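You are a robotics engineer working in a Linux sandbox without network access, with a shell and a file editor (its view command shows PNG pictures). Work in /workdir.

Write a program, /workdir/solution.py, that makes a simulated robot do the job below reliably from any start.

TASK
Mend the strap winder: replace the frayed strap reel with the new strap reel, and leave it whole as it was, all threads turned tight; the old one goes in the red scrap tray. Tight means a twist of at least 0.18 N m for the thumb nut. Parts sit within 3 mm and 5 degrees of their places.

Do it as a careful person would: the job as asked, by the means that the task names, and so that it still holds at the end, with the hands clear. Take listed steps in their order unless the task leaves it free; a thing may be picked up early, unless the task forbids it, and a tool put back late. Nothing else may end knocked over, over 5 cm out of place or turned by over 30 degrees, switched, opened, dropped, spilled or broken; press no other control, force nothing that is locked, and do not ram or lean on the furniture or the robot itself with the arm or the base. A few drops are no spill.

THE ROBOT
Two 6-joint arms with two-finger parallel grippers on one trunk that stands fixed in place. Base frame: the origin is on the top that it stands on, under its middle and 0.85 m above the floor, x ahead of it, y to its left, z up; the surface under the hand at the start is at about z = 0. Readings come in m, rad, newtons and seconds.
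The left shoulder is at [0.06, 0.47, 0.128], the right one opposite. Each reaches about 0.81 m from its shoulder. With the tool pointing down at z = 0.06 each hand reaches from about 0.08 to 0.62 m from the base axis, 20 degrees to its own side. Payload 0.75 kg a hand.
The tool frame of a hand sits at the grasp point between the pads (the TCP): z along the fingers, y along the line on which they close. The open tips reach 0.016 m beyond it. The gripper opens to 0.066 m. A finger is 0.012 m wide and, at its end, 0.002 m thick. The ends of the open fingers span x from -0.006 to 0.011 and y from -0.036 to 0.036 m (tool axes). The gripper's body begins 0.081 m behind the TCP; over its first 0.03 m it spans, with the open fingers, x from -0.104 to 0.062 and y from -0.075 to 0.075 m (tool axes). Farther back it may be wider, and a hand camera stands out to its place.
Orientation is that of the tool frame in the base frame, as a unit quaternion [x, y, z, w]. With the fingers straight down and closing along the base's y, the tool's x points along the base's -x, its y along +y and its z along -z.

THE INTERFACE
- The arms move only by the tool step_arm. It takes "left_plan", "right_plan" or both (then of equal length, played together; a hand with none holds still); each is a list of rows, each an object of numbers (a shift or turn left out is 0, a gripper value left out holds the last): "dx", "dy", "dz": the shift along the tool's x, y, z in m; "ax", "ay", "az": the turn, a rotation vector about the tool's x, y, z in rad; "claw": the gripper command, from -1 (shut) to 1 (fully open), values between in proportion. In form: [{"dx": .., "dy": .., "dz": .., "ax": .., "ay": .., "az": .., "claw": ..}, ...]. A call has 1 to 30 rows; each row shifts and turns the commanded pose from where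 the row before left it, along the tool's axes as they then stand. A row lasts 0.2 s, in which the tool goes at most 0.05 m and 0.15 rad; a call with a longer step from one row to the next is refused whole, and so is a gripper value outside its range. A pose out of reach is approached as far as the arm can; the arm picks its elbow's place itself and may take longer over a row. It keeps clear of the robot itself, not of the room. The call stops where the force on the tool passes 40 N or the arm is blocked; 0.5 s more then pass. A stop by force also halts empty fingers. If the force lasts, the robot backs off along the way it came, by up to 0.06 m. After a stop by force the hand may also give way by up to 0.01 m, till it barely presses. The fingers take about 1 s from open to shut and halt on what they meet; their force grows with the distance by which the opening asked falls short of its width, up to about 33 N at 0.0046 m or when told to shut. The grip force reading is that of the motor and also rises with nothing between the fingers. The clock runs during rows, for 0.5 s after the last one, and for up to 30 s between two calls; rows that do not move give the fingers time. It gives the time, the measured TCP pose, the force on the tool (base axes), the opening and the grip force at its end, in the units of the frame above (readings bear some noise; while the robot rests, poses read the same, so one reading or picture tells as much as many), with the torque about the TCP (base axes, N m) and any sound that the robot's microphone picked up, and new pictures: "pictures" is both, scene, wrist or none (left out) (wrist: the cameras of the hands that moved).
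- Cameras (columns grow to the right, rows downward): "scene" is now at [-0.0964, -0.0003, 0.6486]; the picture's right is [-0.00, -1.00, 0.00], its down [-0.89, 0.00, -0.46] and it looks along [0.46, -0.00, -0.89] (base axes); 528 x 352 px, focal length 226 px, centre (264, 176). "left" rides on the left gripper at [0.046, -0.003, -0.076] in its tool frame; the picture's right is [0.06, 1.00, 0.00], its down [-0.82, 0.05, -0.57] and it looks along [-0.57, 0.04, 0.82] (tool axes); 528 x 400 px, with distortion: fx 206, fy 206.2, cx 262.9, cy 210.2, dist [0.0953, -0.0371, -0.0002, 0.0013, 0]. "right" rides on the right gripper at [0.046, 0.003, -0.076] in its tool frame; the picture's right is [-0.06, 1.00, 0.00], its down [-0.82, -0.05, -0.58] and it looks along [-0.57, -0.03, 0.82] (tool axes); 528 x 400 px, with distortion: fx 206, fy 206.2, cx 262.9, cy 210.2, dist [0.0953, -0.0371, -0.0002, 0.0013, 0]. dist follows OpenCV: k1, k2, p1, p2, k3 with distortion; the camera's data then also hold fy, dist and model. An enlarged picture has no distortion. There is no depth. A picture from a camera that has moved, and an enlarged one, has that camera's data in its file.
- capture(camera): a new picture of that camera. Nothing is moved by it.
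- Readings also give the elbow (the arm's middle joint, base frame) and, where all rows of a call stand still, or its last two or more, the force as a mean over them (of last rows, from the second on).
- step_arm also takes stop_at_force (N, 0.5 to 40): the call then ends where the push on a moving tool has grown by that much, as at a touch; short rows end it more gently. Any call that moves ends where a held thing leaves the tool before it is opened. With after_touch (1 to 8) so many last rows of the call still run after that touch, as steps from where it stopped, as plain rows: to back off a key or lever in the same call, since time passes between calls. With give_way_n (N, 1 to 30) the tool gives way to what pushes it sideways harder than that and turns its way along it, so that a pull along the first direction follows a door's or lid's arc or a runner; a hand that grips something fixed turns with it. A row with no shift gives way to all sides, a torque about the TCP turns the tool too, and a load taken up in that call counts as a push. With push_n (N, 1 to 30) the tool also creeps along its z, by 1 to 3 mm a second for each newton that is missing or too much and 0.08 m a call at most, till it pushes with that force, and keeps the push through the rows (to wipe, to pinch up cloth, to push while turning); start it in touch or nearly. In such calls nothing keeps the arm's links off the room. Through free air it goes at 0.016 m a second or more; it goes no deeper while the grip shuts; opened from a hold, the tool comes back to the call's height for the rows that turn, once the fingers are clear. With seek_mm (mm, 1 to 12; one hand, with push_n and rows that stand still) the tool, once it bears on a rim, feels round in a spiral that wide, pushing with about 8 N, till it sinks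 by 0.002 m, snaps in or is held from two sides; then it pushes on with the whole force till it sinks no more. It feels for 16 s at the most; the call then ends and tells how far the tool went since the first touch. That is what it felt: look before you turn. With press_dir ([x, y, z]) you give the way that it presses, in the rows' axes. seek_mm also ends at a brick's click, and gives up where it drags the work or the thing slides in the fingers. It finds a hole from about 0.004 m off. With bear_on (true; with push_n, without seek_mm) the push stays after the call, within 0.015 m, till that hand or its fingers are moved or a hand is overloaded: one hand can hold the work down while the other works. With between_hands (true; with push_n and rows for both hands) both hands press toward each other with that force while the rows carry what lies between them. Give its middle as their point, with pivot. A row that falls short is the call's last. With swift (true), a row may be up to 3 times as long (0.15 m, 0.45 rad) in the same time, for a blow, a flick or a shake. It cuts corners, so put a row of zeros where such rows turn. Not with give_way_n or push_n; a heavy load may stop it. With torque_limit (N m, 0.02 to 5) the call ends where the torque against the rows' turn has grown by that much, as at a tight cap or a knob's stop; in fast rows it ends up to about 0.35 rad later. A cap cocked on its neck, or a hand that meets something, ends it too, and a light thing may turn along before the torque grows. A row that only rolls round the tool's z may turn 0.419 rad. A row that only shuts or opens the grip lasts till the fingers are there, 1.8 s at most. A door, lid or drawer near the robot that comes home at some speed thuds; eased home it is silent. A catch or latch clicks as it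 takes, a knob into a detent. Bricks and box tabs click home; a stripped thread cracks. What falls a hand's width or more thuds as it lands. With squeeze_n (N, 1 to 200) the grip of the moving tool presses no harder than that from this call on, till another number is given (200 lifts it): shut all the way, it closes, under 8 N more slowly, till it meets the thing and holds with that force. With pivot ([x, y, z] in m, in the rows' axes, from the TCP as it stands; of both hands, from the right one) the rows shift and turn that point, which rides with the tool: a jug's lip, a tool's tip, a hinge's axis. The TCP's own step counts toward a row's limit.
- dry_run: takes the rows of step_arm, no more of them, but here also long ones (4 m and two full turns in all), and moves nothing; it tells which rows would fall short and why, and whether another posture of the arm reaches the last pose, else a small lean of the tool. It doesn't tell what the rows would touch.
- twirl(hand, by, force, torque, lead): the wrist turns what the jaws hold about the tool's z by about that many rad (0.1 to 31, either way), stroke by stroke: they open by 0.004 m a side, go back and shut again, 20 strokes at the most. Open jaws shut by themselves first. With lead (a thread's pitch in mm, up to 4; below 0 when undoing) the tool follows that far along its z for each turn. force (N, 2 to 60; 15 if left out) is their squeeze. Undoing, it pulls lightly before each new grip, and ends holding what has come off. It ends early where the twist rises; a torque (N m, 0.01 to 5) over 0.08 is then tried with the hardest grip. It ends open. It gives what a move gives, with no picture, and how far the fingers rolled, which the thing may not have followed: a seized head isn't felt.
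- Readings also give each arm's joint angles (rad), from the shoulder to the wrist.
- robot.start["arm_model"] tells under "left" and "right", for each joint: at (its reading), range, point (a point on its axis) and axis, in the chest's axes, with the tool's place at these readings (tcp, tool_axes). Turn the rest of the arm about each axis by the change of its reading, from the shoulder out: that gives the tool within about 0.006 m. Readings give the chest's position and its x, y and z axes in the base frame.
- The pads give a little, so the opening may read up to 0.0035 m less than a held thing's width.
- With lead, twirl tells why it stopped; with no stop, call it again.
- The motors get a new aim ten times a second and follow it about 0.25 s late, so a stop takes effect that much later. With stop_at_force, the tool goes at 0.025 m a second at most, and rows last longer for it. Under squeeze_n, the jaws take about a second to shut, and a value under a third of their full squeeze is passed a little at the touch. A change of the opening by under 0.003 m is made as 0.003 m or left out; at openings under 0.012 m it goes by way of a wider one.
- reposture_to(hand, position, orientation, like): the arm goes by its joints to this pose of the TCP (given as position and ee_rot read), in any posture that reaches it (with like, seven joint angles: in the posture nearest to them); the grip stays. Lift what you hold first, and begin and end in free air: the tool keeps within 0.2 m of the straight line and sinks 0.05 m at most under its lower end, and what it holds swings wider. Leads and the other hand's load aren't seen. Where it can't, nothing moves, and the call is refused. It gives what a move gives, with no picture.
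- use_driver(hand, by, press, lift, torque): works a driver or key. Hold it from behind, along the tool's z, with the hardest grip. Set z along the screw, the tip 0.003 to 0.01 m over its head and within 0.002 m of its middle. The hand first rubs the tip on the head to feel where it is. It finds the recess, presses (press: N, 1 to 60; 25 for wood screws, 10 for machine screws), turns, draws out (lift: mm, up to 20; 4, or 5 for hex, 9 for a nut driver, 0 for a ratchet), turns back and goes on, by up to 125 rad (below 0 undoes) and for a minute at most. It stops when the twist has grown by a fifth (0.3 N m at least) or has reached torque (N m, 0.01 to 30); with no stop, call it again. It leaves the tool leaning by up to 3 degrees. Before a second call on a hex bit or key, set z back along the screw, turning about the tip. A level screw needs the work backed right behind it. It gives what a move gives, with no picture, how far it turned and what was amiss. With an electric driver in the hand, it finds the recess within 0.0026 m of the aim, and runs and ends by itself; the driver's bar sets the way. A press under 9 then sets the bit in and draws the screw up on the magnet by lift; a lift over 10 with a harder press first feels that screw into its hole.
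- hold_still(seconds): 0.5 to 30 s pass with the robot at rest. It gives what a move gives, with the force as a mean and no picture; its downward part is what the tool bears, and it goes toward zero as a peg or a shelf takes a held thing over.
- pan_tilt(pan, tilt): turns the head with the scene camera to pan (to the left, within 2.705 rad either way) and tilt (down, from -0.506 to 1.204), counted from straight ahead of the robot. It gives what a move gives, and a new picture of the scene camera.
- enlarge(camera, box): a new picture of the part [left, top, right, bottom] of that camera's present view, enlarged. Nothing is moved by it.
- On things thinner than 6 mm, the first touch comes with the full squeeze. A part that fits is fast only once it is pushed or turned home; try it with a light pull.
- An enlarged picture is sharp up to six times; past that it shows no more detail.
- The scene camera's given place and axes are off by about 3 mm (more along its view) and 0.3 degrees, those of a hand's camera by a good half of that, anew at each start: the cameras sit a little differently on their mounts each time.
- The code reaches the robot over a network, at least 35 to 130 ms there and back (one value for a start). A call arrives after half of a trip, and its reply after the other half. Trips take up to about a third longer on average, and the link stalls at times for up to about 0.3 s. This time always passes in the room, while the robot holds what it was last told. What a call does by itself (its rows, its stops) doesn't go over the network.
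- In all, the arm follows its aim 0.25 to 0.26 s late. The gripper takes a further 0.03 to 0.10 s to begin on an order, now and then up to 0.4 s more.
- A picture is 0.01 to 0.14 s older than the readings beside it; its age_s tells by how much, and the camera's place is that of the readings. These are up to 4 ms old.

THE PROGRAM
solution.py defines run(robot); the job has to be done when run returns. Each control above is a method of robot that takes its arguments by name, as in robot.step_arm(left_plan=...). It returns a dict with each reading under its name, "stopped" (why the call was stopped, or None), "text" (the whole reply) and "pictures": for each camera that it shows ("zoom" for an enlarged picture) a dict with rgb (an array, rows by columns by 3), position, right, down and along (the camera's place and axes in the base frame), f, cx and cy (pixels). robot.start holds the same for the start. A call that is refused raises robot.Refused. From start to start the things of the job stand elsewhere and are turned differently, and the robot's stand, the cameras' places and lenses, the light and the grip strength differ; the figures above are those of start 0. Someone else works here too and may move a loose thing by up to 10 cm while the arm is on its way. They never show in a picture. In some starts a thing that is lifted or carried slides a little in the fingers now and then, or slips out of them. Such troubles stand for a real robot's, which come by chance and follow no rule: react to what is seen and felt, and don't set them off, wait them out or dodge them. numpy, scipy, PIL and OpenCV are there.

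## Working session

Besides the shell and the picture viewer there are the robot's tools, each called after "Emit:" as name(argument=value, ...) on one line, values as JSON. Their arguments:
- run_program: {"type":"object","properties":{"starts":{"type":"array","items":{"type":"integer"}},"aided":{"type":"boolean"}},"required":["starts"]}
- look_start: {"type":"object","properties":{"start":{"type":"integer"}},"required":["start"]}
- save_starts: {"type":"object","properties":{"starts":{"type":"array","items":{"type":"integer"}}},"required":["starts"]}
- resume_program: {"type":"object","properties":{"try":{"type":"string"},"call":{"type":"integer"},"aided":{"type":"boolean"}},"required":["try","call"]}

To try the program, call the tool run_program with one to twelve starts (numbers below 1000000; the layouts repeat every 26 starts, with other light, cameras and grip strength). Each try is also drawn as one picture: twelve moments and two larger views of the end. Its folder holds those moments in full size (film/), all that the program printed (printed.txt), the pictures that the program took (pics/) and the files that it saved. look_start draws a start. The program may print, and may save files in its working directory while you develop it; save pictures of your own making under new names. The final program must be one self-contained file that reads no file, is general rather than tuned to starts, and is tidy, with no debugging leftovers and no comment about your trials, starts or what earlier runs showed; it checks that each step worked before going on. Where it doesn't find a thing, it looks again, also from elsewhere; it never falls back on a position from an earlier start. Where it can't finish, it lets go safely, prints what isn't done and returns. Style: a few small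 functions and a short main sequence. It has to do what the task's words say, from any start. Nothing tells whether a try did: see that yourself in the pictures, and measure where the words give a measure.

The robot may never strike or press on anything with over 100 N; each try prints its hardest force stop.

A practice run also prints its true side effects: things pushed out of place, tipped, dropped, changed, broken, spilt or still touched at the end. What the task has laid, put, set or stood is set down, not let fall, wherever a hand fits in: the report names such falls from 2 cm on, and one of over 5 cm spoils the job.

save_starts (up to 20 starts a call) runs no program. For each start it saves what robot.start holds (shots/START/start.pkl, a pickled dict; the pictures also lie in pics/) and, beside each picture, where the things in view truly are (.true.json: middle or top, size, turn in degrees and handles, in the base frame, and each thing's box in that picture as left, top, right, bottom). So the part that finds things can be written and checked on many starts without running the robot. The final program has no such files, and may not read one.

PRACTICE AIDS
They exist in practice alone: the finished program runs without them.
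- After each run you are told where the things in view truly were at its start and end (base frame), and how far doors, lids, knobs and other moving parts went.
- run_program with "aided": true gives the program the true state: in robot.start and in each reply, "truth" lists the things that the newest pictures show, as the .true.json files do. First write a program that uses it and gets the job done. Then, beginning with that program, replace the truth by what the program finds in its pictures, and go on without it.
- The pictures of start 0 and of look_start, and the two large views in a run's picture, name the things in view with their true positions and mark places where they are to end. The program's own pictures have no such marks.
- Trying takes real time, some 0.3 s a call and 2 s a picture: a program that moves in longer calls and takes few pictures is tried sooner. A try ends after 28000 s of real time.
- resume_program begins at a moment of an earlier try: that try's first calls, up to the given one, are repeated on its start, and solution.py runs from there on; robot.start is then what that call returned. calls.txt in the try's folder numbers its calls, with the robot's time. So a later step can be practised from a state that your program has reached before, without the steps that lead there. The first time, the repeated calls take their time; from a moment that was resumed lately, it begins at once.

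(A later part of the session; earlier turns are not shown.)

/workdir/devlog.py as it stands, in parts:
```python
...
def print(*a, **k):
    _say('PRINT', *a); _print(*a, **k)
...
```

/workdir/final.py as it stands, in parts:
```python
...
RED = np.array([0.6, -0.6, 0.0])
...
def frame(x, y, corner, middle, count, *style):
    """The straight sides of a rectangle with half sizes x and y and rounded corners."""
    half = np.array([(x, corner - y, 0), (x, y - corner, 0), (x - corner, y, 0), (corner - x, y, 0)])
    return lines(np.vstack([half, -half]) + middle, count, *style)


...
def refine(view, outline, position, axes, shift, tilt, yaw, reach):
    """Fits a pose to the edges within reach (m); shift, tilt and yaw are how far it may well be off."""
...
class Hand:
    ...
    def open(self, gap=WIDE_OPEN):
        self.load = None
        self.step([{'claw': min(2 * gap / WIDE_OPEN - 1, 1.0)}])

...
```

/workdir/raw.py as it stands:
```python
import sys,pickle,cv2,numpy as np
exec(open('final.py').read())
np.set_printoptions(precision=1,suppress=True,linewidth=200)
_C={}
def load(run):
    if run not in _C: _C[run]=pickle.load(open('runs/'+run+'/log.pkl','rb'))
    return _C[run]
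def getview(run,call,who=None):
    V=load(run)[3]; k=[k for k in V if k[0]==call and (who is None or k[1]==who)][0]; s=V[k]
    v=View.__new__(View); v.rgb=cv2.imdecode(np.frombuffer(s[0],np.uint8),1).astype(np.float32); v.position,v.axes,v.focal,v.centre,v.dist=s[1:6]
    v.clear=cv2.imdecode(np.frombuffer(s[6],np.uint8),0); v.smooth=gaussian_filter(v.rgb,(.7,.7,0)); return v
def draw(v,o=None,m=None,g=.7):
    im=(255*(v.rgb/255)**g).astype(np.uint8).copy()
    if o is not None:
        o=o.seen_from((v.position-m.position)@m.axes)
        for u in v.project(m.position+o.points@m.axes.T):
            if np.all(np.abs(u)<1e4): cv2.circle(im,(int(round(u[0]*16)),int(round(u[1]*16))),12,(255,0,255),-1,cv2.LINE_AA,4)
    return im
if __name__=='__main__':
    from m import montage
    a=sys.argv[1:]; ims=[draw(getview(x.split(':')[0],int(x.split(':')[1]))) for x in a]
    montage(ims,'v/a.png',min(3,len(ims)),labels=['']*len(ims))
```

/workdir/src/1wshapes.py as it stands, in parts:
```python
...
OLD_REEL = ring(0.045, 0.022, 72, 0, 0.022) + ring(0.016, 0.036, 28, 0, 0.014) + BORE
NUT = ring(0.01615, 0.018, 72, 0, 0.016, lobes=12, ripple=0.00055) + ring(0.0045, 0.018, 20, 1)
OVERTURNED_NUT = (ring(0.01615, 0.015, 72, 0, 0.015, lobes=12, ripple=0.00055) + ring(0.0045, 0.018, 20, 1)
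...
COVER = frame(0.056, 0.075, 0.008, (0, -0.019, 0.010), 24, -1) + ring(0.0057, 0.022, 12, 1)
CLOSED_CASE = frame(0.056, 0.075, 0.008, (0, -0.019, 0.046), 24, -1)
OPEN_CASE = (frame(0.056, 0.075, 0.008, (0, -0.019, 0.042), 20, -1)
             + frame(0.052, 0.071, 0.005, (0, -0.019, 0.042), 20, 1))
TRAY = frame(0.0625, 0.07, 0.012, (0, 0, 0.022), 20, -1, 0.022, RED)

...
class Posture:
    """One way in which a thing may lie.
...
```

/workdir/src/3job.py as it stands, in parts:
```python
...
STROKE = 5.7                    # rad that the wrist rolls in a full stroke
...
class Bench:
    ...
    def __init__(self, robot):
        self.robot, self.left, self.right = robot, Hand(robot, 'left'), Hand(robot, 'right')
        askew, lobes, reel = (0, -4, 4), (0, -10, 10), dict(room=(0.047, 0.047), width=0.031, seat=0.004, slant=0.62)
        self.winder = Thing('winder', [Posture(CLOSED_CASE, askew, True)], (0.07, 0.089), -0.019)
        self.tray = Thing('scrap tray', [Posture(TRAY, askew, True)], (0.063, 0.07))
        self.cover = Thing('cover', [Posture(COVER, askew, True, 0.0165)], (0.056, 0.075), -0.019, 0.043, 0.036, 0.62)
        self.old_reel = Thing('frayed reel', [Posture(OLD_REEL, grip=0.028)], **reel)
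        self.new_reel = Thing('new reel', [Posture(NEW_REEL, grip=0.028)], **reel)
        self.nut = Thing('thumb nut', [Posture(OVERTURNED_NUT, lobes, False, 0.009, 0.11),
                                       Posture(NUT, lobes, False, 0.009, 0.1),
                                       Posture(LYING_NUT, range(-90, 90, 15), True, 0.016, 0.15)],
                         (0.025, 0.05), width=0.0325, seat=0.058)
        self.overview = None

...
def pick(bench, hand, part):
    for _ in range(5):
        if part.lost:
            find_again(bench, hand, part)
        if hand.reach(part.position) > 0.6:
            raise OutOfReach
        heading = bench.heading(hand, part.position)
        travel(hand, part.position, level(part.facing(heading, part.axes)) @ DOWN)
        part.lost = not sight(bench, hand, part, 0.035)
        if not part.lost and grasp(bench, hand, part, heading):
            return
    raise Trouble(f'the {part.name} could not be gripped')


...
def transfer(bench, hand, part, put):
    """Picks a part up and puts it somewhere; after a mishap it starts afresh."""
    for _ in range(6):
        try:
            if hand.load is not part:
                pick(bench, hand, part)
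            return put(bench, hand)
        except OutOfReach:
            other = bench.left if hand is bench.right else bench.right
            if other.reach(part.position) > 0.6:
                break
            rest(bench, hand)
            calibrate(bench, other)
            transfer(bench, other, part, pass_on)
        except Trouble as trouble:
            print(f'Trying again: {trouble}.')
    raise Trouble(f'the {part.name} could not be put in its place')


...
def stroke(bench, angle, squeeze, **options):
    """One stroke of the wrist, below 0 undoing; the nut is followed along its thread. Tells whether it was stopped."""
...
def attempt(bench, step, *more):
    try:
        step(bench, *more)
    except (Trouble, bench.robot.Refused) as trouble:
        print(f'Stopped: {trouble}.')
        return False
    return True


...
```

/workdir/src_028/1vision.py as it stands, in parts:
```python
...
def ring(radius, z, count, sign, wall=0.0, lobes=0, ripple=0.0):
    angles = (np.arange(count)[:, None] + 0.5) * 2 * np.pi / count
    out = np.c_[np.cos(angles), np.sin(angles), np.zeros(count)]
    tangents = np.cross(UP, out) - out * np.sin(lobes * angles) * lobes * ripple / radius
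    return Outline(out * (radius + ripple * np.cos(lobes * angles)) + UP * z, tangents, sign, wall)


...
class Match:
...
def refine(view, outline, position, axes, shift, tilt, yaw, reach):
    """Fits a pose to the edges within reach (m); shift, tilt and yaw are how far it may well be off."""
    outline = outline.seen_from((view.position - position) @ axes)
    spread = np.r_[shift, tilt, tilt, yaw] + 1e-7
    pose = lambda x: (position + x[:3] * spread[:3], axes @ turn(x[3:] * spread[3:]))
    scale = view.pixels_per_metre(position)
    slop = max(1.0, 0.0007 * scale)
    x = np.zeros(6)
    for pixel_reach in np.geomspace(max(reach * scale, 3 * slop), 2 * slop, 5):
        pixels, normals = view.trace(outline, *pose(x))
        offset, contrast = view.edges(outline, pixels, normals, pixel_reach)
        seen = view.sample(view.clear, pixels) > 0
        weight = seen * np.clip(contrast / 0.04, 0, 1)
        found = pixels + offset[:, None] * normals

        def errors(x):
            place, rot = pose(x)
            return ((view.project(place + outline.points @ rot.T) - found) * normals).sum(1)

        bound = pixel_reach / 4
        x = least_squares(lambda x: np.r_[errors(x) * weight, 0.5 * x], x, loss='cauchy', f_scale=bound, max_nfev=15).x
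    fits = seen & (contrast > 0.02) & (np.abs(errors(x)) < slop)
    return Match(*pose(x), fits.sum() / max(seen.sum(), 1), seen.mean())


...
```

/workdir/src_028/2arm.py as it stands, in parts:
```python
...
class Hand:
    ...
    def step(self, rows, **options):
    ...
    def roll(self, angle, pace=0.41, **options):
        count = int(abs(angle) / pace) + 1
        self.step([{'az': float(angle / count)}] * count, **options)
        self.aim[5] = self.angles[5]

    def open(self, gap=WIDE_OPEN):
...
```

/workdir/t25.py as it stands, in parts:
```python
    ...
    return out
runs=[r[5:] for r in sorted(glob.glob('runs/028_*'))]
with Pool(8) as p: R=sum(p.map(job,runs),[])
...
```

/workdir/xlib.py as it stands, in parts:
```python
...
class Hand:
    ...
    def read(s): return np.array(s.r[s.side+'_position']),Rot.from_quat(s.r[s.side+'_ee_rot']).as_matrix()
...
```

View /workdir/v/a.png

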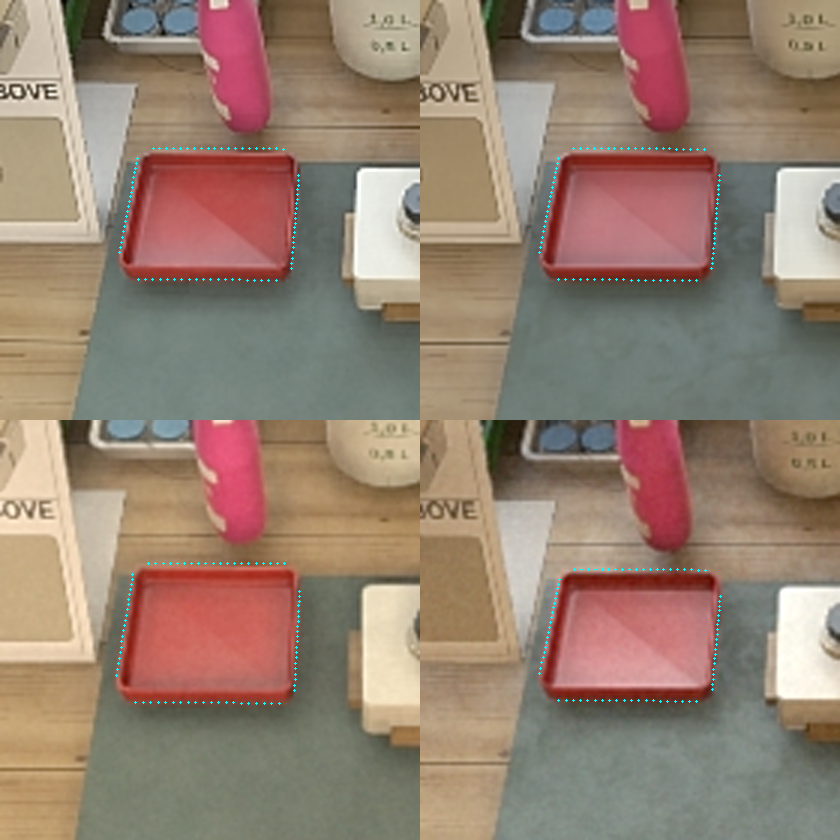

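```bash
cd /workdir && cat > t27.py <<'EOF'
from raw import *
import glob
from multiprocessing import Pool
def job(run):
    L=load(run); s=[s for s in L[2] if s[1]=='TRAY'][0]
    v=getview(run,s[0],s[2]); qs=[]
    for d in (0,.0007,.0014,.002):
        o=frame(0.0625-d, 0.07-d, 0.012, (0, 0, 0.022), 20, -1, 0.022, RED)
        m=refine(v,o,s[9],s[10],np.array([.005,.005,0]),0,.1,.008); qs.append(m.quality)
    m=refine(v,TRAY,s[9],s[10],np.array([.005,.005,0.01]),0,.1,.008); qs.append(m.quality); qs.append((m.position-s[9])[2]*1000)
    s=L[2][[x[1] for x in L[2]].index('CLOSED_CASE')]
    v=getview(run,s[0],s[2]); m=refine(v,CLOSED_CASE,s[9],s[10],np.array([.005,.005,0.01]),0,.1,.008); qs+= [s[11],m.quality,(m.position-s[9])[2]*1000]
    return run,np.round(qs,2).tolist()
runs=[r[5:] for r in sorted(glob.glob('runs/028_*')+glob.glob('runs/024_*'))]
with Pool(2) as p:
    for r in p.map(job,runs): print(*r)
EOF
python3 t27.py
```

```text
024_start29 [0.75, 1.0, 1.0, 1.0, 1.0, -12.47, 1.0, 1.0, -2.05]
024_start31 [0.99, 1.0, 1.0, 1.0, 1.0, -11.64, 1.0, 1.0, -1.38]
024_start36 [1.0, 1.0, 1.0, 0.96, 1.0, -5.55, 1.0, 1.0, 4.06]
024_start37 [1.0, 1.0, 1.0, 0.94, 1.0, -6.15, 1.0, 0.99, 7.3]
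028_start40 [1.0, 1.0, 1.0, 1.0, 1.0, -8.85, 1.0, 1.0, 1.65]
028_start41 [1.0, 1.0, 0.84, 0.72, 1.0, -0.41, 1.0, 1.0, 4.05]
028_start42 [1.0, 1.0, 1.0, 0.95, 1.0, -5.37, 1.0, 1.0, 6.08]
028_start43 [0.99, 0.99, 1.0, 0.78, 0.99, -3.05, 1.0, 1.0, 2.91]
028_start44 [1.0, 1.0, 1.0, 1.0, 1.0, -7.39, 1.0, 1.0, 4.87]
028_start45 [1.0, 1.0, 1.0, 0.91, 1.0, -4.72, 1.0, 1.0, 4.0]
028_start46 [0.84, 1.0, 1.0, 0.75, 0.9, -3.28, 1.0, 1.0, 6.72]
028_start47 [0.89, 1.0, 1.0, 0.89, 1.0, -8.01, 1.0, 1.0, 7.07]
028_start48 [0.74, 0.95, 1.0, 1.0, 1.0, -14.53, 1.0, 1.0, 1.26]
028_start49 [0.95, 1.0, 1.0, 1.0, 1.0, -9.59, 1.0, 1.0, -0.45]
028_start50 [0.84, 1.0, 1.0, 0.95, 1.0, -9.25, 1.0, 1.0, 0.42]
028_start51 [0.91, 0.94, 1.0, 0.99, 0.94, -6.56, 1.0, 1.0, 5.96]
```

```bash
cd /workdir && cat > t28.py <<'EOF'
import pickle,glob,numpy as np
for r in sorted(glob.glob('runs/0*')):
    try: L=pickle.load(open(r+'/log.pkl','rb'))
    except Exception as e: continue
    log=L[0] if isinstance(L,tuple) else L
    last={}; out=[]
    for i,(n,kw,d) in enumerate(log):
        for t in d.get('truth') or []:
            if 'centre' not in t: continue
            c=np.array(t['centre']); k=t['name']
            if k in last and np.linalg.norm(c-last[k][0])>.012:
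                hs=[np.linalg.norm((np.array(e[s+'_position'])-p)) for _,_,e in log[last[k][1]:i+1] for s in('left','right') for p in (c,last[k][0]) if s+'_position' in e]
                if min(hs)>.06: out.append((k,last[k][1],i,d.get('t'),np.round(last[k][0],3).tolist(),np.round(c,3).tolist(),round(min(hs),2)))
            last[k]=(c,i)
    if len(log)>100 or out: print(r,len(log),out)
EOF
python3 t28.py | cut -c1-330
```

```text
Traceback (most recent call last):
  File "/workdir/t28.py", line 13, in <module>
    if min(hs)>.06: out.append((k,last[k][1],i,d.get('t'),np.round(last[k][0],3).tolist(),np.round(c,3).tolist(),round(min(hs),2)))
       ~~~^^^^
ValueError: min() iterable argument is empty
```

```bash
cd /workdir && sed -i 's/if min(hs)>.06/hs=hs or [1.]\n                if min(hs)>.06/' t28.py && python3 t28.py | cut -c1-330
```

```text
runs/004_start0 45 [('rechargeable battery', 0, 0, 0.0, [0.498, -0.27, 0.025], [0.498, -0.21, 0.025], np.float64(0.29)), ('rechargeable battery', 0, 0, 0.0, [0.498, -0.21, 0.025], [0.51, -0.24, 0.025], np.float64(0.29)), ('rechargeable battery', 0, 0, 0.0, [0.51, -0.24, 0.025], [0.51, -0.18, 0.025], np.float64(0.3)), ('rechargea
runs/005_start3 134 [('rechargeable battery', 0, 0, 0.0, [0.498, -0.16, 0.025], [0.51, -0.13, 0.025], np.float64(0.27)), ('rechargeable battery', 0, 0, 0.0, [0.51, -0.13, 0.025], [0.498, -0.22, 0.025], np.float64(0.28)), ('rechargeable battery', 0, 0, 0.0, [0.498, -0.22, 0.025], [0.51, -0.19, 0.025], np.float64(0.28)), ('recharg
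runs/006_start16 219 [('rechargeable battery', 0, 0, 0.0, [0.498, -0.16, 0.025], [0.498, -0.22, 0.025], np.float64(0.28)), ('rechargeable battery', 0, 0, 0.0, [0.498, -0.22, 0.025], [0.51, -0.19, 0.025], np.float64(0.28)), ('rechargeable battery', 0, 0, 0.0, [0.51, -0.19, 0.025], [0.51, -0.13, 0.025], np.float64(0.29)), ('rechar
runs/006_start3 219 [('rechargeable battery', 0, 0, 0.0, [0.498, -0.16, 0.025], [0.51, -0.13, 0.025], np.float64(0.27)), ('rechargeable battery', 0, 0, 0.0, [0.51, -0.13, 0.025], [0.498, -0.22, 0.025], np.float64(0.28)), ('rechargeable battery', 0, 0, 0.0, [0.498, -0.22, 0.025], [0.51, -0.19, 0.025], np.float64(0.28)), ('recharg
runs/007_start16 58 [('rechargeable battery', 0, 0, 0.0, [0.498, -0.16, 0.025], [0.498, -0.22, 0.025], np.float64(0.28)), ('rechargeable battery', 0, 0, 0.0, [0.498, -0.22, 0.025], [0.51, -0.19, 0.025], np.float64(0.28)), ('rechargeable battery', 0, 0, 0.0, [0.51, -0.19, 0.025], [0.51, -0.13, 0.025], np.float64(0.29)), ('recharg
runs/008_start16 68 [('rechargeable battery', 0, 0, 0.0, [0.498, -0.16, 0.025], [0.498, -0.22, 0.025], np.float64(0.28)), ('rechargeable battery', 0, 0, 0.0, [0.498, -0.22, 0.025], [0.51, -0.19, 0.025], np.float64(0.28)), ('rechargeable battery', 0, 0, 0.0, [0.51, -0.19, 0.025], [0.51, -0.13, 0.025], np.float64(0.29)), ('recharg
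runs/009_start16 72 [('rechargeable battery', 0, 0, 96.2, [0.51, -0.13, 0.025], [0.498, -0.16, 0.025], np.float64(0.2)), ('rechargeable battery', 0, 0, 96.2, [0.498, -0.16, 0.025], [0.51, -0.19, 0.025], np.float64(0.22)), ('rechargeable battery', 0, 0, 96.2, [0.51, -0.19, 0.025], [0.498, -0.22, 0.025], np.float64(0.24)), ('recha
runs/010_start16 133 [('rechargeable battery', 0, 0, 154.4, [0.498, -0.22, 0.025], [0.51, -0.19, 0.025], np.float64(0.32)), ('rechargeable battery', 0, 0, 154.4, [0.51, -0.19, 0.025], [0.498, -0.16, 0.025], np.float64(0.34)), ('rechargeable battery', 0, 1, 157.3, [0.498, -0.16, 0.025], [0.51, -0.13, 0.025], np.float64(0.22)), ('
runs/011_start3 88 [('rechargeable battery', 0, 0, 0.0, [0.498, -0.16, 0.025], [0.51, -0.13, 0.025], np.float64(0.27)), ('rechargeable battery', 0, 0, 0.0, [0.51, -0.13, 0.025], [0.498, -0.22, 0.025], np.float64(0.28)), ('rechargeable battery', 0, 0, 0.0, [0.498, -0.22, 0.025], [0.51, -0.19, 0.025], np.float64(0.28)), ('recharge
runs/011_start7 88 [('rechargeable battery', 0, 0, 0.0, [0.498, -0.26, 0.025], [0.498, -0.32, 0.025], np.float64(0.29)), ('rechargeable battery', 0, 0, 0.0, [0.498, -0.32, 0.025], [0.51, -0.23, 0.025], np.float64(0.3)), ('rechargeable battery', 0, 0, 0.0, [0.51, -0.23, 0.025], [0.51, -0.29, 0.025], np.float64(0.3)), ('rechargeab
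runs/012_start16 17 [('rechargeable battery', 0, 0, 277.8, [0.51, -0.13, 0.025], [0.498, -0.16, 0.025], np.float64(0.21)), ('rechargeable battery', 0, 0, 277.8, [0.498, -0.16, 0.025], [0.51, -0.19, 0.025], np.float64(0.22)), ('rechargeable battery', 0, 0, 277.8, [0.51, -0.19, 0.025], [0.498, -0.22, 0.025], np.float64(0.25)), ('r
runs/013_start16 192 [('rechargeable battery', 0, 0, 0.0, [0.498, -0.16, 0.025], [0.498, -0.22, 0.025], np.float64(0.28)), ('rechargeable battery', 0, 0, 0.0, [0.498, -0.22, 0.025], [0.51, -0.19, 0.025], np.float64(0.28)), ('rechargeable battery', 0, 0, 0.0, [0.51, -0.19, 0.025], [0.51, -0.13, 0.025], np.float64(0.29)), ('rechar
runs/015_start16 298 [('rechargeable battery', 0, 0, 0.0, [0.498, -0.16, 0.025], [0.498, -0.22, 0.025], np.float64(0.28)), ('rechargeable battery', 0, 0, 0.0, [0.498, -0.22, 0.025], [0.51, -0.19, 0.025], np.float64(0.28)), ('rechargeable battery', 0, 0, 0.0, [0.51, -0.19, 0.025], [0.51, -0.13, 0.025], np.float64(0.29)), ('rechar
runs/016_start16 33 [('rechargeable battery', 0, 0, 318.4, [0.51, -0.13, 0.025], [0.498, -0.16, 0.025], np.float64(0.22)), ('rechargeable battery', 0, 0, 318.4, [0.498, -0.16, 0.025], [0.51, -0.19, 0.025], np.float64(0.23)), ('rechargeable battery', 0, 0, 318.4, [0.51, -0.19, 0.025], [0.498, -0.22, 0.025], np.float64(0.26)), ('r
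runs/017_start16 103 [('rechargeable battery', 0, 0, 318.4, [0.51, -0.13, 0.025], [0.498, -0.16, 0.025], np.float64(0.22)), ('rechargeable battery', 0, 0, 318.4, [0.498, -0.16, 0.025], [0.51, -0.19, 0.025], np.float64(0.23)), ('rechargeable battery', 0, 0, 318.4, [0.51, -0.19, 0.025], [0.498, -0.22, 0.025], np.float64(0.26)), ('
runs/018_start1 344 [('rechargeable battery', 0, 0, 0.0, [0.448, -0.21, 0.025], [0.46, -0.18, 0.025], np.float64(0.29)), ('rechargeable battery', 0, 0, 0.0, [0.46, -0.18, 0.025], [0.448, -0.27, 0.025], np.float64(0.3)), ('rechargeable battery', 0, 0, 0.0, [0.448, -0.27, 0.025], [0.46, -0.24, 0.025], np.float64(0.3)), ('rechargea
runs/018_start16 296 [('rechargeable battery', 0, 0, 0.0, [0.498, -0.16, 0.025], [0.498, -0.22, 0.025], np.float64(0.28)), ('rechargeable battery', 0, 0, 0.0, [0.498, -0.22, 0.025], [0.51, -0.19, 0.025], np.float64(0.28)), ('rechargeable battery', 0, 0, 0.0, [0.51, -0.19, 0.025], [0.51, -0.13, 0.025], np.float64(0.29)), ('rechar
runs/018_start3 54 [('rechargeable battery', 0, 0, 0.0, [0.498, -0.16, 0.025], [0.51, -0.13, 0.025], np.float64(0.27)), ('rechargeable battery', 0, 0, 0.0, [0.51, -0.13, 0.025], [0.498, -0.22, 0.025], np.float64(0.28)), ('rechargeable battery', 0, 0, 0.0, [0.498, -0.22, 0.025], [0.51, -0.19, 0.025], np.float64(0.28)), ('recharge
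runs/018_start7 616 [('rechargeable battery', 0, 0, 0.0, [0.498, -0.26, 0.025], [0.498, -0.32, 0.025], np.float64(0.29)), ('rechargeable battery', 0, 0, 0.0, [0.498, -0.32, 0.025], [0.51, -0.23, 0.025], np.float64(0.3)), ('rechargeable battery', 0, 0, 0.0, [0.51, -0.23, 0.025], [0.51, -0.29, 0.025], np.float64(0.3)), ('rechargea
runs/019_start1 125 [('rechargeable battery', 0, 0, 317.1, [0.46, -0.18, 0.025], [0.448, -0.21, 0.025], np.float64(0.22)), ('rechargeable battery', 0, 0, 317.1, [0.448, -0.21, 0.025], [0.46, -0.24, 0.025], np.float64(0.23)), ('rechargeable battery', 0, 0, 317.1, [0.46, -0.24, 0.025], [0.448, -0.27, 0.025], np.float64(0.25)), ('r
runs/020_start12 267 [('rechargeable battery', 0, 0, 0.0, [0.498, -0.16, 0.025], [0.51, -0.13, 0.025], np.float64(0.27)), ('rechargeable battery', 0, 0, 0.0, [0.51, -0.13, 0.025], [0.498, -0.22, 0.025], np.float64(0.27)), ('rechargeable battery', 0, 0, 0.0, [0.498, -0.22, 0.025], [0.51, -0.19, 0.025], np.float64(0.28)), ('rechar
runs/020_start17 275 [('rechargeable battery', 0, 0, 0.0, [0.448, -0.21, 0.025], [0.448, -0.27, 0.025], np.float64(0.22)), ('rechargeable battery', 0, 0, 0.0, [0.448, -0.27, 0.025], [0.46, -0.24, 0.025], np.float64(0.23)), ('rechargeable battery', 0, 0, 0.0, [0.46, -0.24, 0.025], [0.46, -0.18, 0.025], np.float64(0.23)), ('rechar
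runs/020_start24 276 [('rechargeable battery', 0, 0, 0.0, [0.46, -0.18, 0.025], [0.448, -0.21, 0.025], np.float64(0.34)), ('rechargeable battery', 0, 1, None, [0.448, -0.21, 0.025], [0.46, -0.18, 0.025], np.float64(0.34)), ('rechargeable battery', 1, 1, None, [0.46, -0.18, 0.025], [0.448, -0.21, 0.025], 1.0), ('rechargeable batt
runs/020_start3 314 [('rechargeable battery', 0, 0, 0.0, [0.498, -0.16, 0.025], [0.51, -0.13, 0.025], np.float64(0.27)), ('rechargeable battery', 0, 0, 0.0, [0.51, -0.13, 0.025], [0.498, -0.22, 0.025], np.float64(0.28)), ('rechargeable battery', 0, 0, 0.0, [0.498, -0.22, 0.025], [0.51, -0.19, 0.025], np.float64(0.28)), ('recharg
runs/020_start7 268 [('rechargeable battery', 0, 0, 0.0, [0.498, -0.26, 0.025], [0.498, -0.32, 0.025], np.float64(0.29)), ('rechargeable battery', 0, 0, 0.0, [0.498, -0.32, 0.025], [0.51, -0.23, 0.025], np.float64(0.3)), ('rechargeable battery', 0, 0, 0.0, [0.51, -0.23, 0.025], [0.51, -0.29, 0.025], np.float64(0.3)), ('rechargea
runs/020_start9 282 [('rechargeable battery', 0, 0, 0.0, [0.498, -0.16, 0.025], [0.51, -0.13, 0.025], np.float64(0.27)), ('rechargeable battery', 0, 0, 0.0, [0.51, -0.13, 0.025], [0.51, -0.19, 0.025], np.float64(0.27)), ('rechargeable battery', 0, 0, 0.0, [0.51, -0.19, 0.025], [0.498, -0.22, 0.025], np.float64(0.28)), ('recharge
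runs/021_start29 220 [('rechargeable battery', 0, 0, 0.0, [0.498, -0.16, 0.025], [0.498, -0.22, 0.025], np.float64(0.27)), ('rechargeable battery', 0, 0, 0.0, [0.498, -0.22, 0.025], [0.51, -0.13, 0.025], np.float64(0.28)), ('rechargeable battery', 0, 0, 0.0, [0.51, -0.13, 0.025], [0.51, -0.19, 0.025], np.float64(0.28)), ('rechar
runs/021_start30 277 [('rechargeable battery', 0, 0, 0.0, [0.498, -0.16, 0.025], [0.51, -0.13, 0.025], np.float64(0.27)), ('rechargeable battery', 0, 0, 0.0, [0.51, -0.13, 0.025], [0.498, -0.22, 0.025], np.float64(0.27)), ('rechargeable battery', 0, 0, 0.0, [0.498, -0.22, 0.025], [0.51, -0.19, 0.025], np.float64(0.28)), ('rechar
runs/021_start31 146 [('rechargeable battery', 0, 0, 0.0, [0.498, -0.22, 0.025], [0.498, -0.16, 0.025], np.float64(0.25)), ('rechargeable battery', 0, 0, 0.0, [0.498, -0.16, 0.025], [0.51, -0.19, 0.025], np.float64(0.25)), ('rechargeable battery', 0, 0, 0.0, [0.51, -0.19, 0.025], [0.51, -0.13, 0.025], np.float64(0.25)), ('rechar
runs/021_start32 263 [('rechargeable battery', 0, 0, 0.0, [0.498, -0.16, 0.025], [0.498, -0.22, 0.025], np.float64(0.31)), ('rechargeable battery', 0, 0, 0.0, [0.498, -0.22, 0.025], [0.51, -0.19, 0.025], np.float64(0.31)), ('rechargeable battery', 0, 0, 0.0, [0.51, -0.19, 0.025], [0.51, -0.13, 0.025], np.float64(0.32)), ('rechar
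runs/021_start34 288 [('rechargeable battery', 0, 0, 0.0, [0.498, -0.21, 0.025], [0.498, -0.27, 0.025], np.float64(0.28)), ('rechargeable battery', 0, 0, 0.0, [0.498, -0.27, 0.025], [0.51, -0.24, 0.025], np.float64(0.28)), ('rechargeable battery', 0, 0, 0.0, [0.51, -0.24, 0.025], [0.51, -0.18, 0.025], np.float64(0.29)), ('rechar
runs/021_start36 244 [('rechargeable battery', 0, 0, 0.0, [0.498, -0.16, 0.025], [0.498, -0.22, 0.025], np.float64(0.32)), ('rechargeable battery', 0, 0, 0.0, [0.498, -0.22, 0.025], [0.51, -0.19, 0.025], np.float64(0.32)), ('rechargeable battery', 0, 0, 0.0, [0.51, -0.19, 0.025], [0.51, -0.13, 0.025], np.float64(0.33)), ('rechar
runs/021_start37 1229 [('rechargeable battery', 0, 0, 0.0, [0.498, -0.22, 0.025], [0.498, -0.16, 0.025], np.float64(0.32)), ('rechargeable battery', 0, 0, 0.0, [0.498, -0.16, 0.025], [0.51, -0.19, 0.025], np.float64(0.32)), ('rechargeable battery', 0, 1, None, [0.51, -0.19, 0.025], [0.498, -0.22, 0.025], np.float64(0.32)), ('rec
runs/021_start39 269 [('rechargeable battery', 0, 0, 0.0, [0.498, -0.16, 0.025], [0.51, -0.13, 0.025], np.float64(0.35)), ('rechargeable battery', 0, 0, 0.0, [0.51, -0.13, 0.025], [0.498, -0.22, 0.025], np.float64(0.35)), ('rechargeable battery', 0, 0, 0.0, [0.498, -0.22, 0.025], [0.51, -0.19, 0.025], np.float64(0.36)), ('rechar
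runs/022_start37 194 [('rechargeable battery', 0, 0, 368.1, [0.51, -0.19, 0.025], [0.51, -0.13, 0.025], np.float64(0.22)), ('rechargeable battery', 0, 1, 370.5, [0.51, -0.13, 0.025], [0.51, -0.19, 0.025], np.float64(0.22)), ('rechargeable battery', 1, 1, 370.5, [0.51, -0.19, 0.025], [0.51, -0.13, 0.025], np.float64(0.25)), ('rec
runs/023_start37 596 [('rechargeable battery', 0, 0, 349.8, [0.51, -0.13, 0.025], [0.51, -0.19, 0.025], np.float64(0.2)), ('rechargeable battery', 0, 0, 349.8, [0.51, -0.19, 0.025], [0.498, -0.22, 0.025], np.float64(0.24)), ('rechargeable battery', 0, 1, 351.4, [0.498, -0.22, 0.025], [0.51, -0.13, 0.025], np.float64(0.2)), ('rec
runs/024_start29 275 [('rechargeable battery', 0, 0, 0.0, [0.498, -0.16, 0.025], [0.498, -0.22, 0.025], np.float64(0.27)), ('rechargeable battery', 0, 0, 0.0, [0.498, -0.22, 0.025], [0.51, -0.13, 0.025], np.float64(0.28)), ('rechargeable battery', 0, 0, 0.0, [0.51, -0.13, 0.025], [0.51, -0.19, 0.025], np.float64(0.28)), ('rechar
runs/024_start31 294 [('rechargeable battery', 0, 0, 0.0, [0.498, -0.22, 0.025], [0.498, -0.16, 0.025], np.float64(0.25)), ('rechargeable battery', 0, 0, 0.0, [0.498, -0.16, 0.025], [0.51, -0.19, 0.025], np.float64(0.25)), ('rechargeable battery', 0, 0, 0.0, [0.51, -0.19, 0.025], [0.51, -0.13, 0.025], np.float64(0.25)), ('rechar
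runs/024_start36 289 [('rechargeable battery', 0, 0, 0.0, [0.498, -0.16, 0.025], [0.498, -0.22, 0.025], np.float64(0.32)), ('rechargeable battery', 0, 0, 0.0, [0.498, -0.22, 0.025], [0.51, -0.19, 0.025], np.float64(0.32)), ('rechargeable battery', 0, 0, 0.0, [0.51, -0.19, 0.025], [0.51, -0.13, 0.025], np.float64(0.33)), ('rechar
runs/024_start37 285 [('rechargeable battery', 0, 0, 0.0, [0.498, -0.22, 0.025], [0.498, -0.16, 0.025], np.float64(0.32)), ('rechargeable battery', 0, 0, 0.0, [0.498, -0.16, 0.025], [0.51, -0.19, 0.025], np.float64(0.32)), ('rechargeable battery', 0, 1, None, [0.51, -0.19, 0.025], [0.498, -0.22, 0.025], np.float64(0.32)), ('rech
runs/025_start29 187 [('rechargeable battery', 0, 0, 127.0, [0.498, -0.16, 0.025], [0.51, -0.13, 0.025], np.float64(0.28)), ('rechargeable battery', 0, 0, 127.0, [0.51, -0.13, 0.025], [0.498, -0.22, 0.025], np.float64(0.28)), ('rechargeable battery', 0, 0, 127.0, [0.498, -0.22, 0.025], [0.51, -0.19, 0.025], np.float64(0.29)), ('
runs/026_start29 301 [('rechargeable battery', 0, 0, 127.0, [0.498, -0.16, 0.025], [0.51, -0.13, 0.025], np.float64(0.28)), ('rechargeable battery', 0, 0, 127.0, [0.51, -0.13, 0.025], [0.498, -0.22, 0.025], np.float64(0.28)), ('rechargeable battery', 0, 0, 127.0, [0.498, -0.22, 0.025], [0.51, -0.19, 0.025], np.float64(0.29)), ('
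runs/027_start29 146 [('rechargeable battery', 0, 0, 159.4, [0.498, -0.16, 0.025], [0.51, -0.13, 0.025], np.float64(0.38)), ('rechargeable battery', 0, 0, 159.4, [0.51, -0.13, 0.025], [0.498, -0.22, 0.025], np.float64(0.39)), ('rechargeable battery', 0, 0, 159.4, [0.498, -0.22, 0.025], [0.51, -0.19, 0.025], np.float64(0.39)), ('
runs/028_start40 280 [('rechargeable battery', 0, 0, 0.0, [0.498, -0.16, 0.025], [0.51, -0.13, 0.025], np.float64(0.27)), ('rechargeable battery', 0, 0, 0.0, [0.51, -0.13, 0.025], [0.498, -0.22, 0.025], np.float64(0.28)), ('rechargeable battery', 0, 0, 0.0, [0.498, -0.22, 0.025], [0.51, -0.19, 0.025], np.float64(0.28)), ('rechar
runs/028_start41 285 [('rechargeable battery', 0, 0, 0.0, [0.448, -0.21, 0.025], [0.46, -0.18, 0.025], np.float64(0.29)), ('rechargeable battery', 0, 0, 0.0, [0.46, -0.18, 0.025], [0.448, -0.27, 0.025], np.float64(0.3)), ('rechargeable battery', 0, 0, 0.0, [0.448, -0.27, 0.025], [0.46, -0.24, 0.025], np.float64(0.3)), ('recharge
runs/028_start42 291 [('rechargeable battery', 0, 0, 0.0, [0.498, -0.22, 0.025], [0.498, -0.16, 0.025], np.float64(0.25)), ('rechargeable battery', 0, 0, 0.0, [0.498, -0.16, 0.025], [0.51, -0.19, 0.025], np.float64(0.25)), ('rechargeable battery', 0, 0, 0.0, [0.51, -0.19, 0.025], [0.51, -0.13, 0.025], np.float64(0.26)), ('rechar
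runs/028_start43 276 [('rechargeable battery', 0, 0, 0.0, [0.448, -0.27, 0.025], [0.448, -0.21, 0.025], np.float64(0.27)), ('rechargeable battery', 0, 0, 0.0, [0.448, -0.21, 0.025], [0.46, -0.24, 0.025], np.float64(0.27)), ('rechargeable battery', 0, 0, 0.0, [0.46, -0.24, 0.025], [0.46, -0.18, 0.025], np.float64(0.27)), ('rechar
runs/028_start44 316 [('rechargeable battery', 0, 0, 0.0, [0.498, -0.16, 0.025], [0.498, -0.22, 0.025], np.float64(0.31)), ('rechargeable battery', 0, 0, 0.0, [0.498, -0.22, 0.025], [0.51, -0.19, 0.025], np.float64(0.31)), ('rechargeable battery', 0, 0, 0.0, [0.51, -0.19, 0.025], [0.51, -0.13, 0.025], np.float64(0.32)), ('rechar
runs/028_start45 281 [('rechargeable battery', 0, 0, 0.0, [0.448, -0.16, 0.025], [0.448, -0.22, 0.025], np.float64(0.24)), ('rechargeable battery', 0, 0, 0.0, [0.448, -0.22, 0.025], [0.46, -0.13, 0.025], np.float64(0.25)), ('rechargeable battery', 0, 0, 0.0, [0.46, -0.13, 0.025], [0.46, -0.19, 0.025], np.float64(0.25)), ('rechar
runs/028_start46 271 [('rechargeable battery', 0, 0, 0.0, [0.498, -0.22, 0.025], [0.498, -0.16, 0.025], np.float64(0.33)), ('rechargeable battery', 0, 0, 0.0, [0.498, -0.16, 0.025], [0.51, -0.19, 0.025], np.float64(0.33)), ('rechargeable battery', 0, 0, 0.0, [0.51, -0.19, 0.025], [0.51, -0.13, 0.025], np.float64(0.33)), ('rechar
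runs/028_start47 284 [('rechargeable battery', 0, 0, 0.0, [0.498, -0.16, 0.025], [0.51, -0.13, 0.025], np.float64(0.27)), ('rechargeable battery', 0, 0, 0.0, [0.51, -0.13, 0.025], [0.498, -0.22, 0.025], np.float64(0.28)), ('rechargeable battery', 0, 0, 0.0, [0.498, -0.22, 0.025], [0.51, -0.19, 0.025], np.float64(0.28)), ('rechar
runs/028_start48 292 [('rechargeable battery', 0, 0, 0.0, [0.498, -0.16, 0.025], [0.51, -0.13, 0.025], np.float64(0.35)), ('rechargeable battery', 0, 0, 0.0, [0.51, -0.13, 0.025], [0.498, -0.22, 0.025], np.float64(0.35)), ('rechargeable battery', 0, 0, 0.0, [0.498, -0.22, 0.025], [0.51, -0.19, 0.025], np.float64(0.36)), ('rechar
runs/028_start49 272 [('rechargeable battery', 0, 0, 0.0, [0.498, -0.16, 0.025], [0.498, -0.22, 0.025], np.float64(0.31)), ('rechargeable battery', 0, 0, 0.0, [0.498, -0.22, 0.025], [0.51, -0.19, 0.025], np.float64(0.31)), ('rechargeable battery', 0, 0, 0.0, [0.51, -0.19, 0.025], [0.51, -0.13, 0.025], np.float64(0.32)), ('rechar
runs/028_start50 372 [('rechargeable battery', 0, 0, 0.0, [0.448, -0.27, 0.025], [0.46, -0.24, 0.025], np.float64(0.25)), ('rechargeable battery', 0, 0, 0.0, [0.46, -0.24, 0.025], [0.448, -0.21, 0.025], np.float64(0.26)), ('rechargeable battery', 0, 1, None, [0.448, -0.21, 0.025], [0.448, -0.27, 0.025], np.float64(0.25)), ('rech
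runs/028_start51 266 [('rechargeable battery', 0, 0, 0.0, [0.498, -0.16, 0.025], [0.51, -0.13, 0.025], np.float64(0.27)), ('rechargeable battery', 0, 0, 0.0, [0.51, -0.13, 0.025], [0.51, -0.19, 0.025], np.float64(0.27)), ('rechargeable battery', 0, 0, 0.0, [0.51, -0.19, 0.025], [0.498, -0.22, 0.025], np.float64(0.28)), ('recharg
```

```bash
cd /workdir && sed -i "s/if 'centre' not in t: continue/if 'centre' not in t or t['name'] not in ('new strap reel','frayed strap reel','scrap tray','thumb nut','winder cover','winder case'): continue/; s/if len(log)>100 or out/if out/" t28.py && python3 t28.py | cut -c1-250 | head -12
```

```text
runs/012_start16 17 [('thumb nut', 15, 16, None, [0.473, 0.053, 0.021], [0.486, 0.067, 0.018], np.float64(0.14))]
runs/026_start29 301 [('thumb nut', 135, 136, 340.1, [0.246, -0.116, 0.018], [0.227, -0.118, 0.018], np.float64(0.16)), ('thumb nut', 215, 216, 457.9, [0.224, -0.119, 0.018], [0.156, -0.13, 0.009], np.float64(0.15))]
```

```bash
cd /workdir && cat > t29.py <<'EOF'
import pickle,glob,numpy as np
n=0
for r in sorted(glob.glob('runs/02[0148]*')):
    try: log=pickle.load(open(r+'/log.pkl','rb'))[0]
    except Exception as e: continue
    n+=1
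    for name in ('new strap reel','scrap tray'):
        first=None
        for i,(m,kw,d) in enumerate(log):
            if name!='scrap tray' and 'right_finger_gap' in d and first is not None and d['right_finger_gap']<.036 and np.linalg.norm(np.array(d['right_position'])-first)<.04: break
            t=[t for t in d.get('truth') or [] if t['name']==name]
            if not t: continue
            c=np.array(t[0]['centre'])
            if first is None: first=c
            if np.linalg.norm(c-first)>.005: print(r,name,i,first,c); break
print(n)
EOF
python3 t29.py | head
```

```text
runs/020_start24 new strap reel 142 [ 0.254 -0.282  0.027] [ 0.214 -0.274  0.027]
30
```

```bash
cd /workdir && python3 - <<'EOF'
import re
def sub(f,a,b,n=1):
    s=open(f).read(); assert s.count(a)>=1,(f,a); assert n!=1 or s.count(a)==1,(f,a,s.count(a)); open(f,'w').write(s.replace(a,b))
sub('src/1wshapes.py','ring(0.0045, 0.018, 20, 1)','ring(0.0042, 0.018, 20, 1)',2)
sub('src/1wshapes.py','TRAY = frame(0.0625, 0.07,','TRAY = frame(0.0615, 0.069,')
sub('src/3job.py','Posture(NUT, lobes, False, 0.009, 0.1)','Posture(NUT, lobes, False, 0.009, 0.06)')
sub('src/1vision.py',"""    fits = seen & (contrast > 0.02) & (np.abs(errors(x)) < slop)
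""","""    strayed = np.linalg.norm(x[:3] * spread[:3]) > 0.025
    fits = seen & (contrast > 0.02) & (np.abs(errors(x)) < slop) & ~strayed
""")
sub('src/2arm.py',"""        count = int(abs(angle) / pace) + 1
        self.step([{'az': float(angle / count)}] * count, **options)
        self.aim[5] = self.angles[5]
""","""        count, lead = int(abs(angle) / pace) + 1, self.aim - self.angles
        self.step([{'az': float(angle / count)}] * count, **options)
        if 'push_n' in options:
            self.aim = self.angles + lead
        self.aim[5] = self.angles[5]
""")
sub('src/3job.py',"""    for _ in range(5):
        if stroke(bench, STROKE, 10, torque_limit=0.12):
            break
""","""    stroke(bench, STROKE, 10, torque_limit=0.12, push_n=2)
    for _ in range(4):
        if stroke(bench, STROKE, 10, torque_limit=0.12):
            break
""")
sub('src/3job.py',"print(f'Stopped: {trouble}.')","print(f'Trouble: {trouble}.')")
sub('src/3job.py',"print(f'Trying again: {trouble}.')","print(f'Trouble: {trouble}.')")
EOF
./mk.sh; grep -n "OVERTURNED" -A1 src/1wshapes.py | head -4; cat e14.py; cat mkres.py; grep -n "^ *[0-9]* *[0-9.]* [a-z]" runs/028_start44/trace.txt | head -12; grep -n -A14 "run_down" runs/028_start44/trace.txt | head -16 | cut -c1-200
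```

```text
1087 final.py
14:OVERTURNED_NUT = (ring(0.01615, 0.015, 72, 0, 0.015, lobes=12, ripple=0.00055) + ring(0.0042, 0.018, 20, 1)
15-                  + ring(0.008, 0.018, 40, 0))
def run(robot):
    b=_restore(robot,_BLOB,_CALL); H=b.right; H.take(robot.start); H.aim=H.angles.copy()
    attempt(b,fit_and_tighten_nut); withdraw(b,H)
import sys,pickle,glob,base64,os
run='runs/'+sys.argv[1]; call=int(sys.argv[2])
log=pickle.load(open(run+'/log.pkl','rb'))[0]
snap=pickle.load(open(run+'/snaps.pkl','rb'))[call] if os.path.exists(run+'/snaps.pkl') else pickle.load(open(run+'/state.pkl','rb'))
ov=[d['pictures']['scene'] for n,k,d in log if n=='pan_tilt'][0]
blob=base64.b64encode(pickle.dumps(({k:v for k,v in log[0][2].items() if k not in('pictures','truth')},snap,ov))).decode()
open('res.py','w').write(f"\n_BLOB={blob!r}\n_CALL={call}\n")
1:   0    0.0 survey 
17:  12   17.7 take_off_nut 
80:  71  127.0 take_off_cover 
105:  90  155.5 scrap_old_reel 
165: 136  225.0 fit_new_reel 
201: 163  266.0 fit_cover 
229: 184  297.8 fit_and_tighten_nut 
372: 311  517.5 withdraw  right
375: 314  524.2 withdraw  left
255: 204  327.4   run_down 
256- 205  330.0     roll -3.78 went -3.77 Mz -0.09 at [361.9 -12.3  94.4] F [-0.3  0.4 -1.3] gap 0.0527
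257- 206  331.0     mv r [359.4 -13.6  94.4] err [ 1.2  0.  -6.6] [-0.1  0.3  0.3] F [ 4.5  7.3 -0.9] gap 0.0527
258- 207  332.2     mv r [358.9 -13.9  95. ] err [-0.9 -0.5 -0.2] [-0.1 -0.3  0.1] F [5.3 6.3 0.5] gap 0.0527
259- 208  334.4     shut 0.0335 7.6 Mz -0.01 at [356.8 -14.4  96.6]
260- 209  337.7     roll 5.7 went 5.684 Mz 0.02 at [353.2  -9.8 101.2] F [-1.3 -1.6 -1.7] gap 0.0328
261- 211  339.9     mv r [360.1 -14.8  93.9] err [-2.5  3.4  7.4] [ 0.8 -0.3 -0.6] F [2.1 4.2 1.1] gap 0.0509
262- 212  341.1     mv r [360.1 -14.8  93.9] err [-5.3  3.4 -1.2] [0.7 0.  0.5] F [-0.8  5.2  3.5] gap 0.0515
263- 213  342.0     mv r [359.3 -14.3  92.6] err [-4.1  2.7 -0.1] [-0.1 -0.2  0.5] F [0.8 8.  3.3] gap 0.0515
264- 214  343.0     mv r [359.4 -14.3  92.5] err [-4.   2.8  0. ] [-0.  -0.   0.5] F [-2.3  4.   1.5] gap 0.0515
265- 215  344.0     mv r [359.4 -14.3  92.5] err [-3.6  2.6  0.1] [0.2 0.1 0.4] F [-0.4  8.5  3.4] gap 0.0517
266- 216  347.5     roll -5.665 went -5.662 Mz -0.08 at [376.7 -26.8  95.1] F [2.5 1.5 0.9] gap 0.0508
267- 217  348.5     mv r [361.6 -15.8  95.1] err [ 17.  -11.5  -0.6] [-0.2 -0.5 -1.1] F [-1.  -0.5  0.3] gap 0.0508
268- 218  349.5     mv r [361.8 -15.8  94.5] err [ 0.8 -0.1  0.1] [-0.  -0.2 -0.2] F [1.8 2.3 1. ] gap 0.0508
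269- 219  350.5     mv r [358.9 -13.8  93.9] err [-0.7 -1.7  0.1] [-0.4  0.4 -0.2] F [-4.3 -6.1 -0.9] gap 0.0508
--
```

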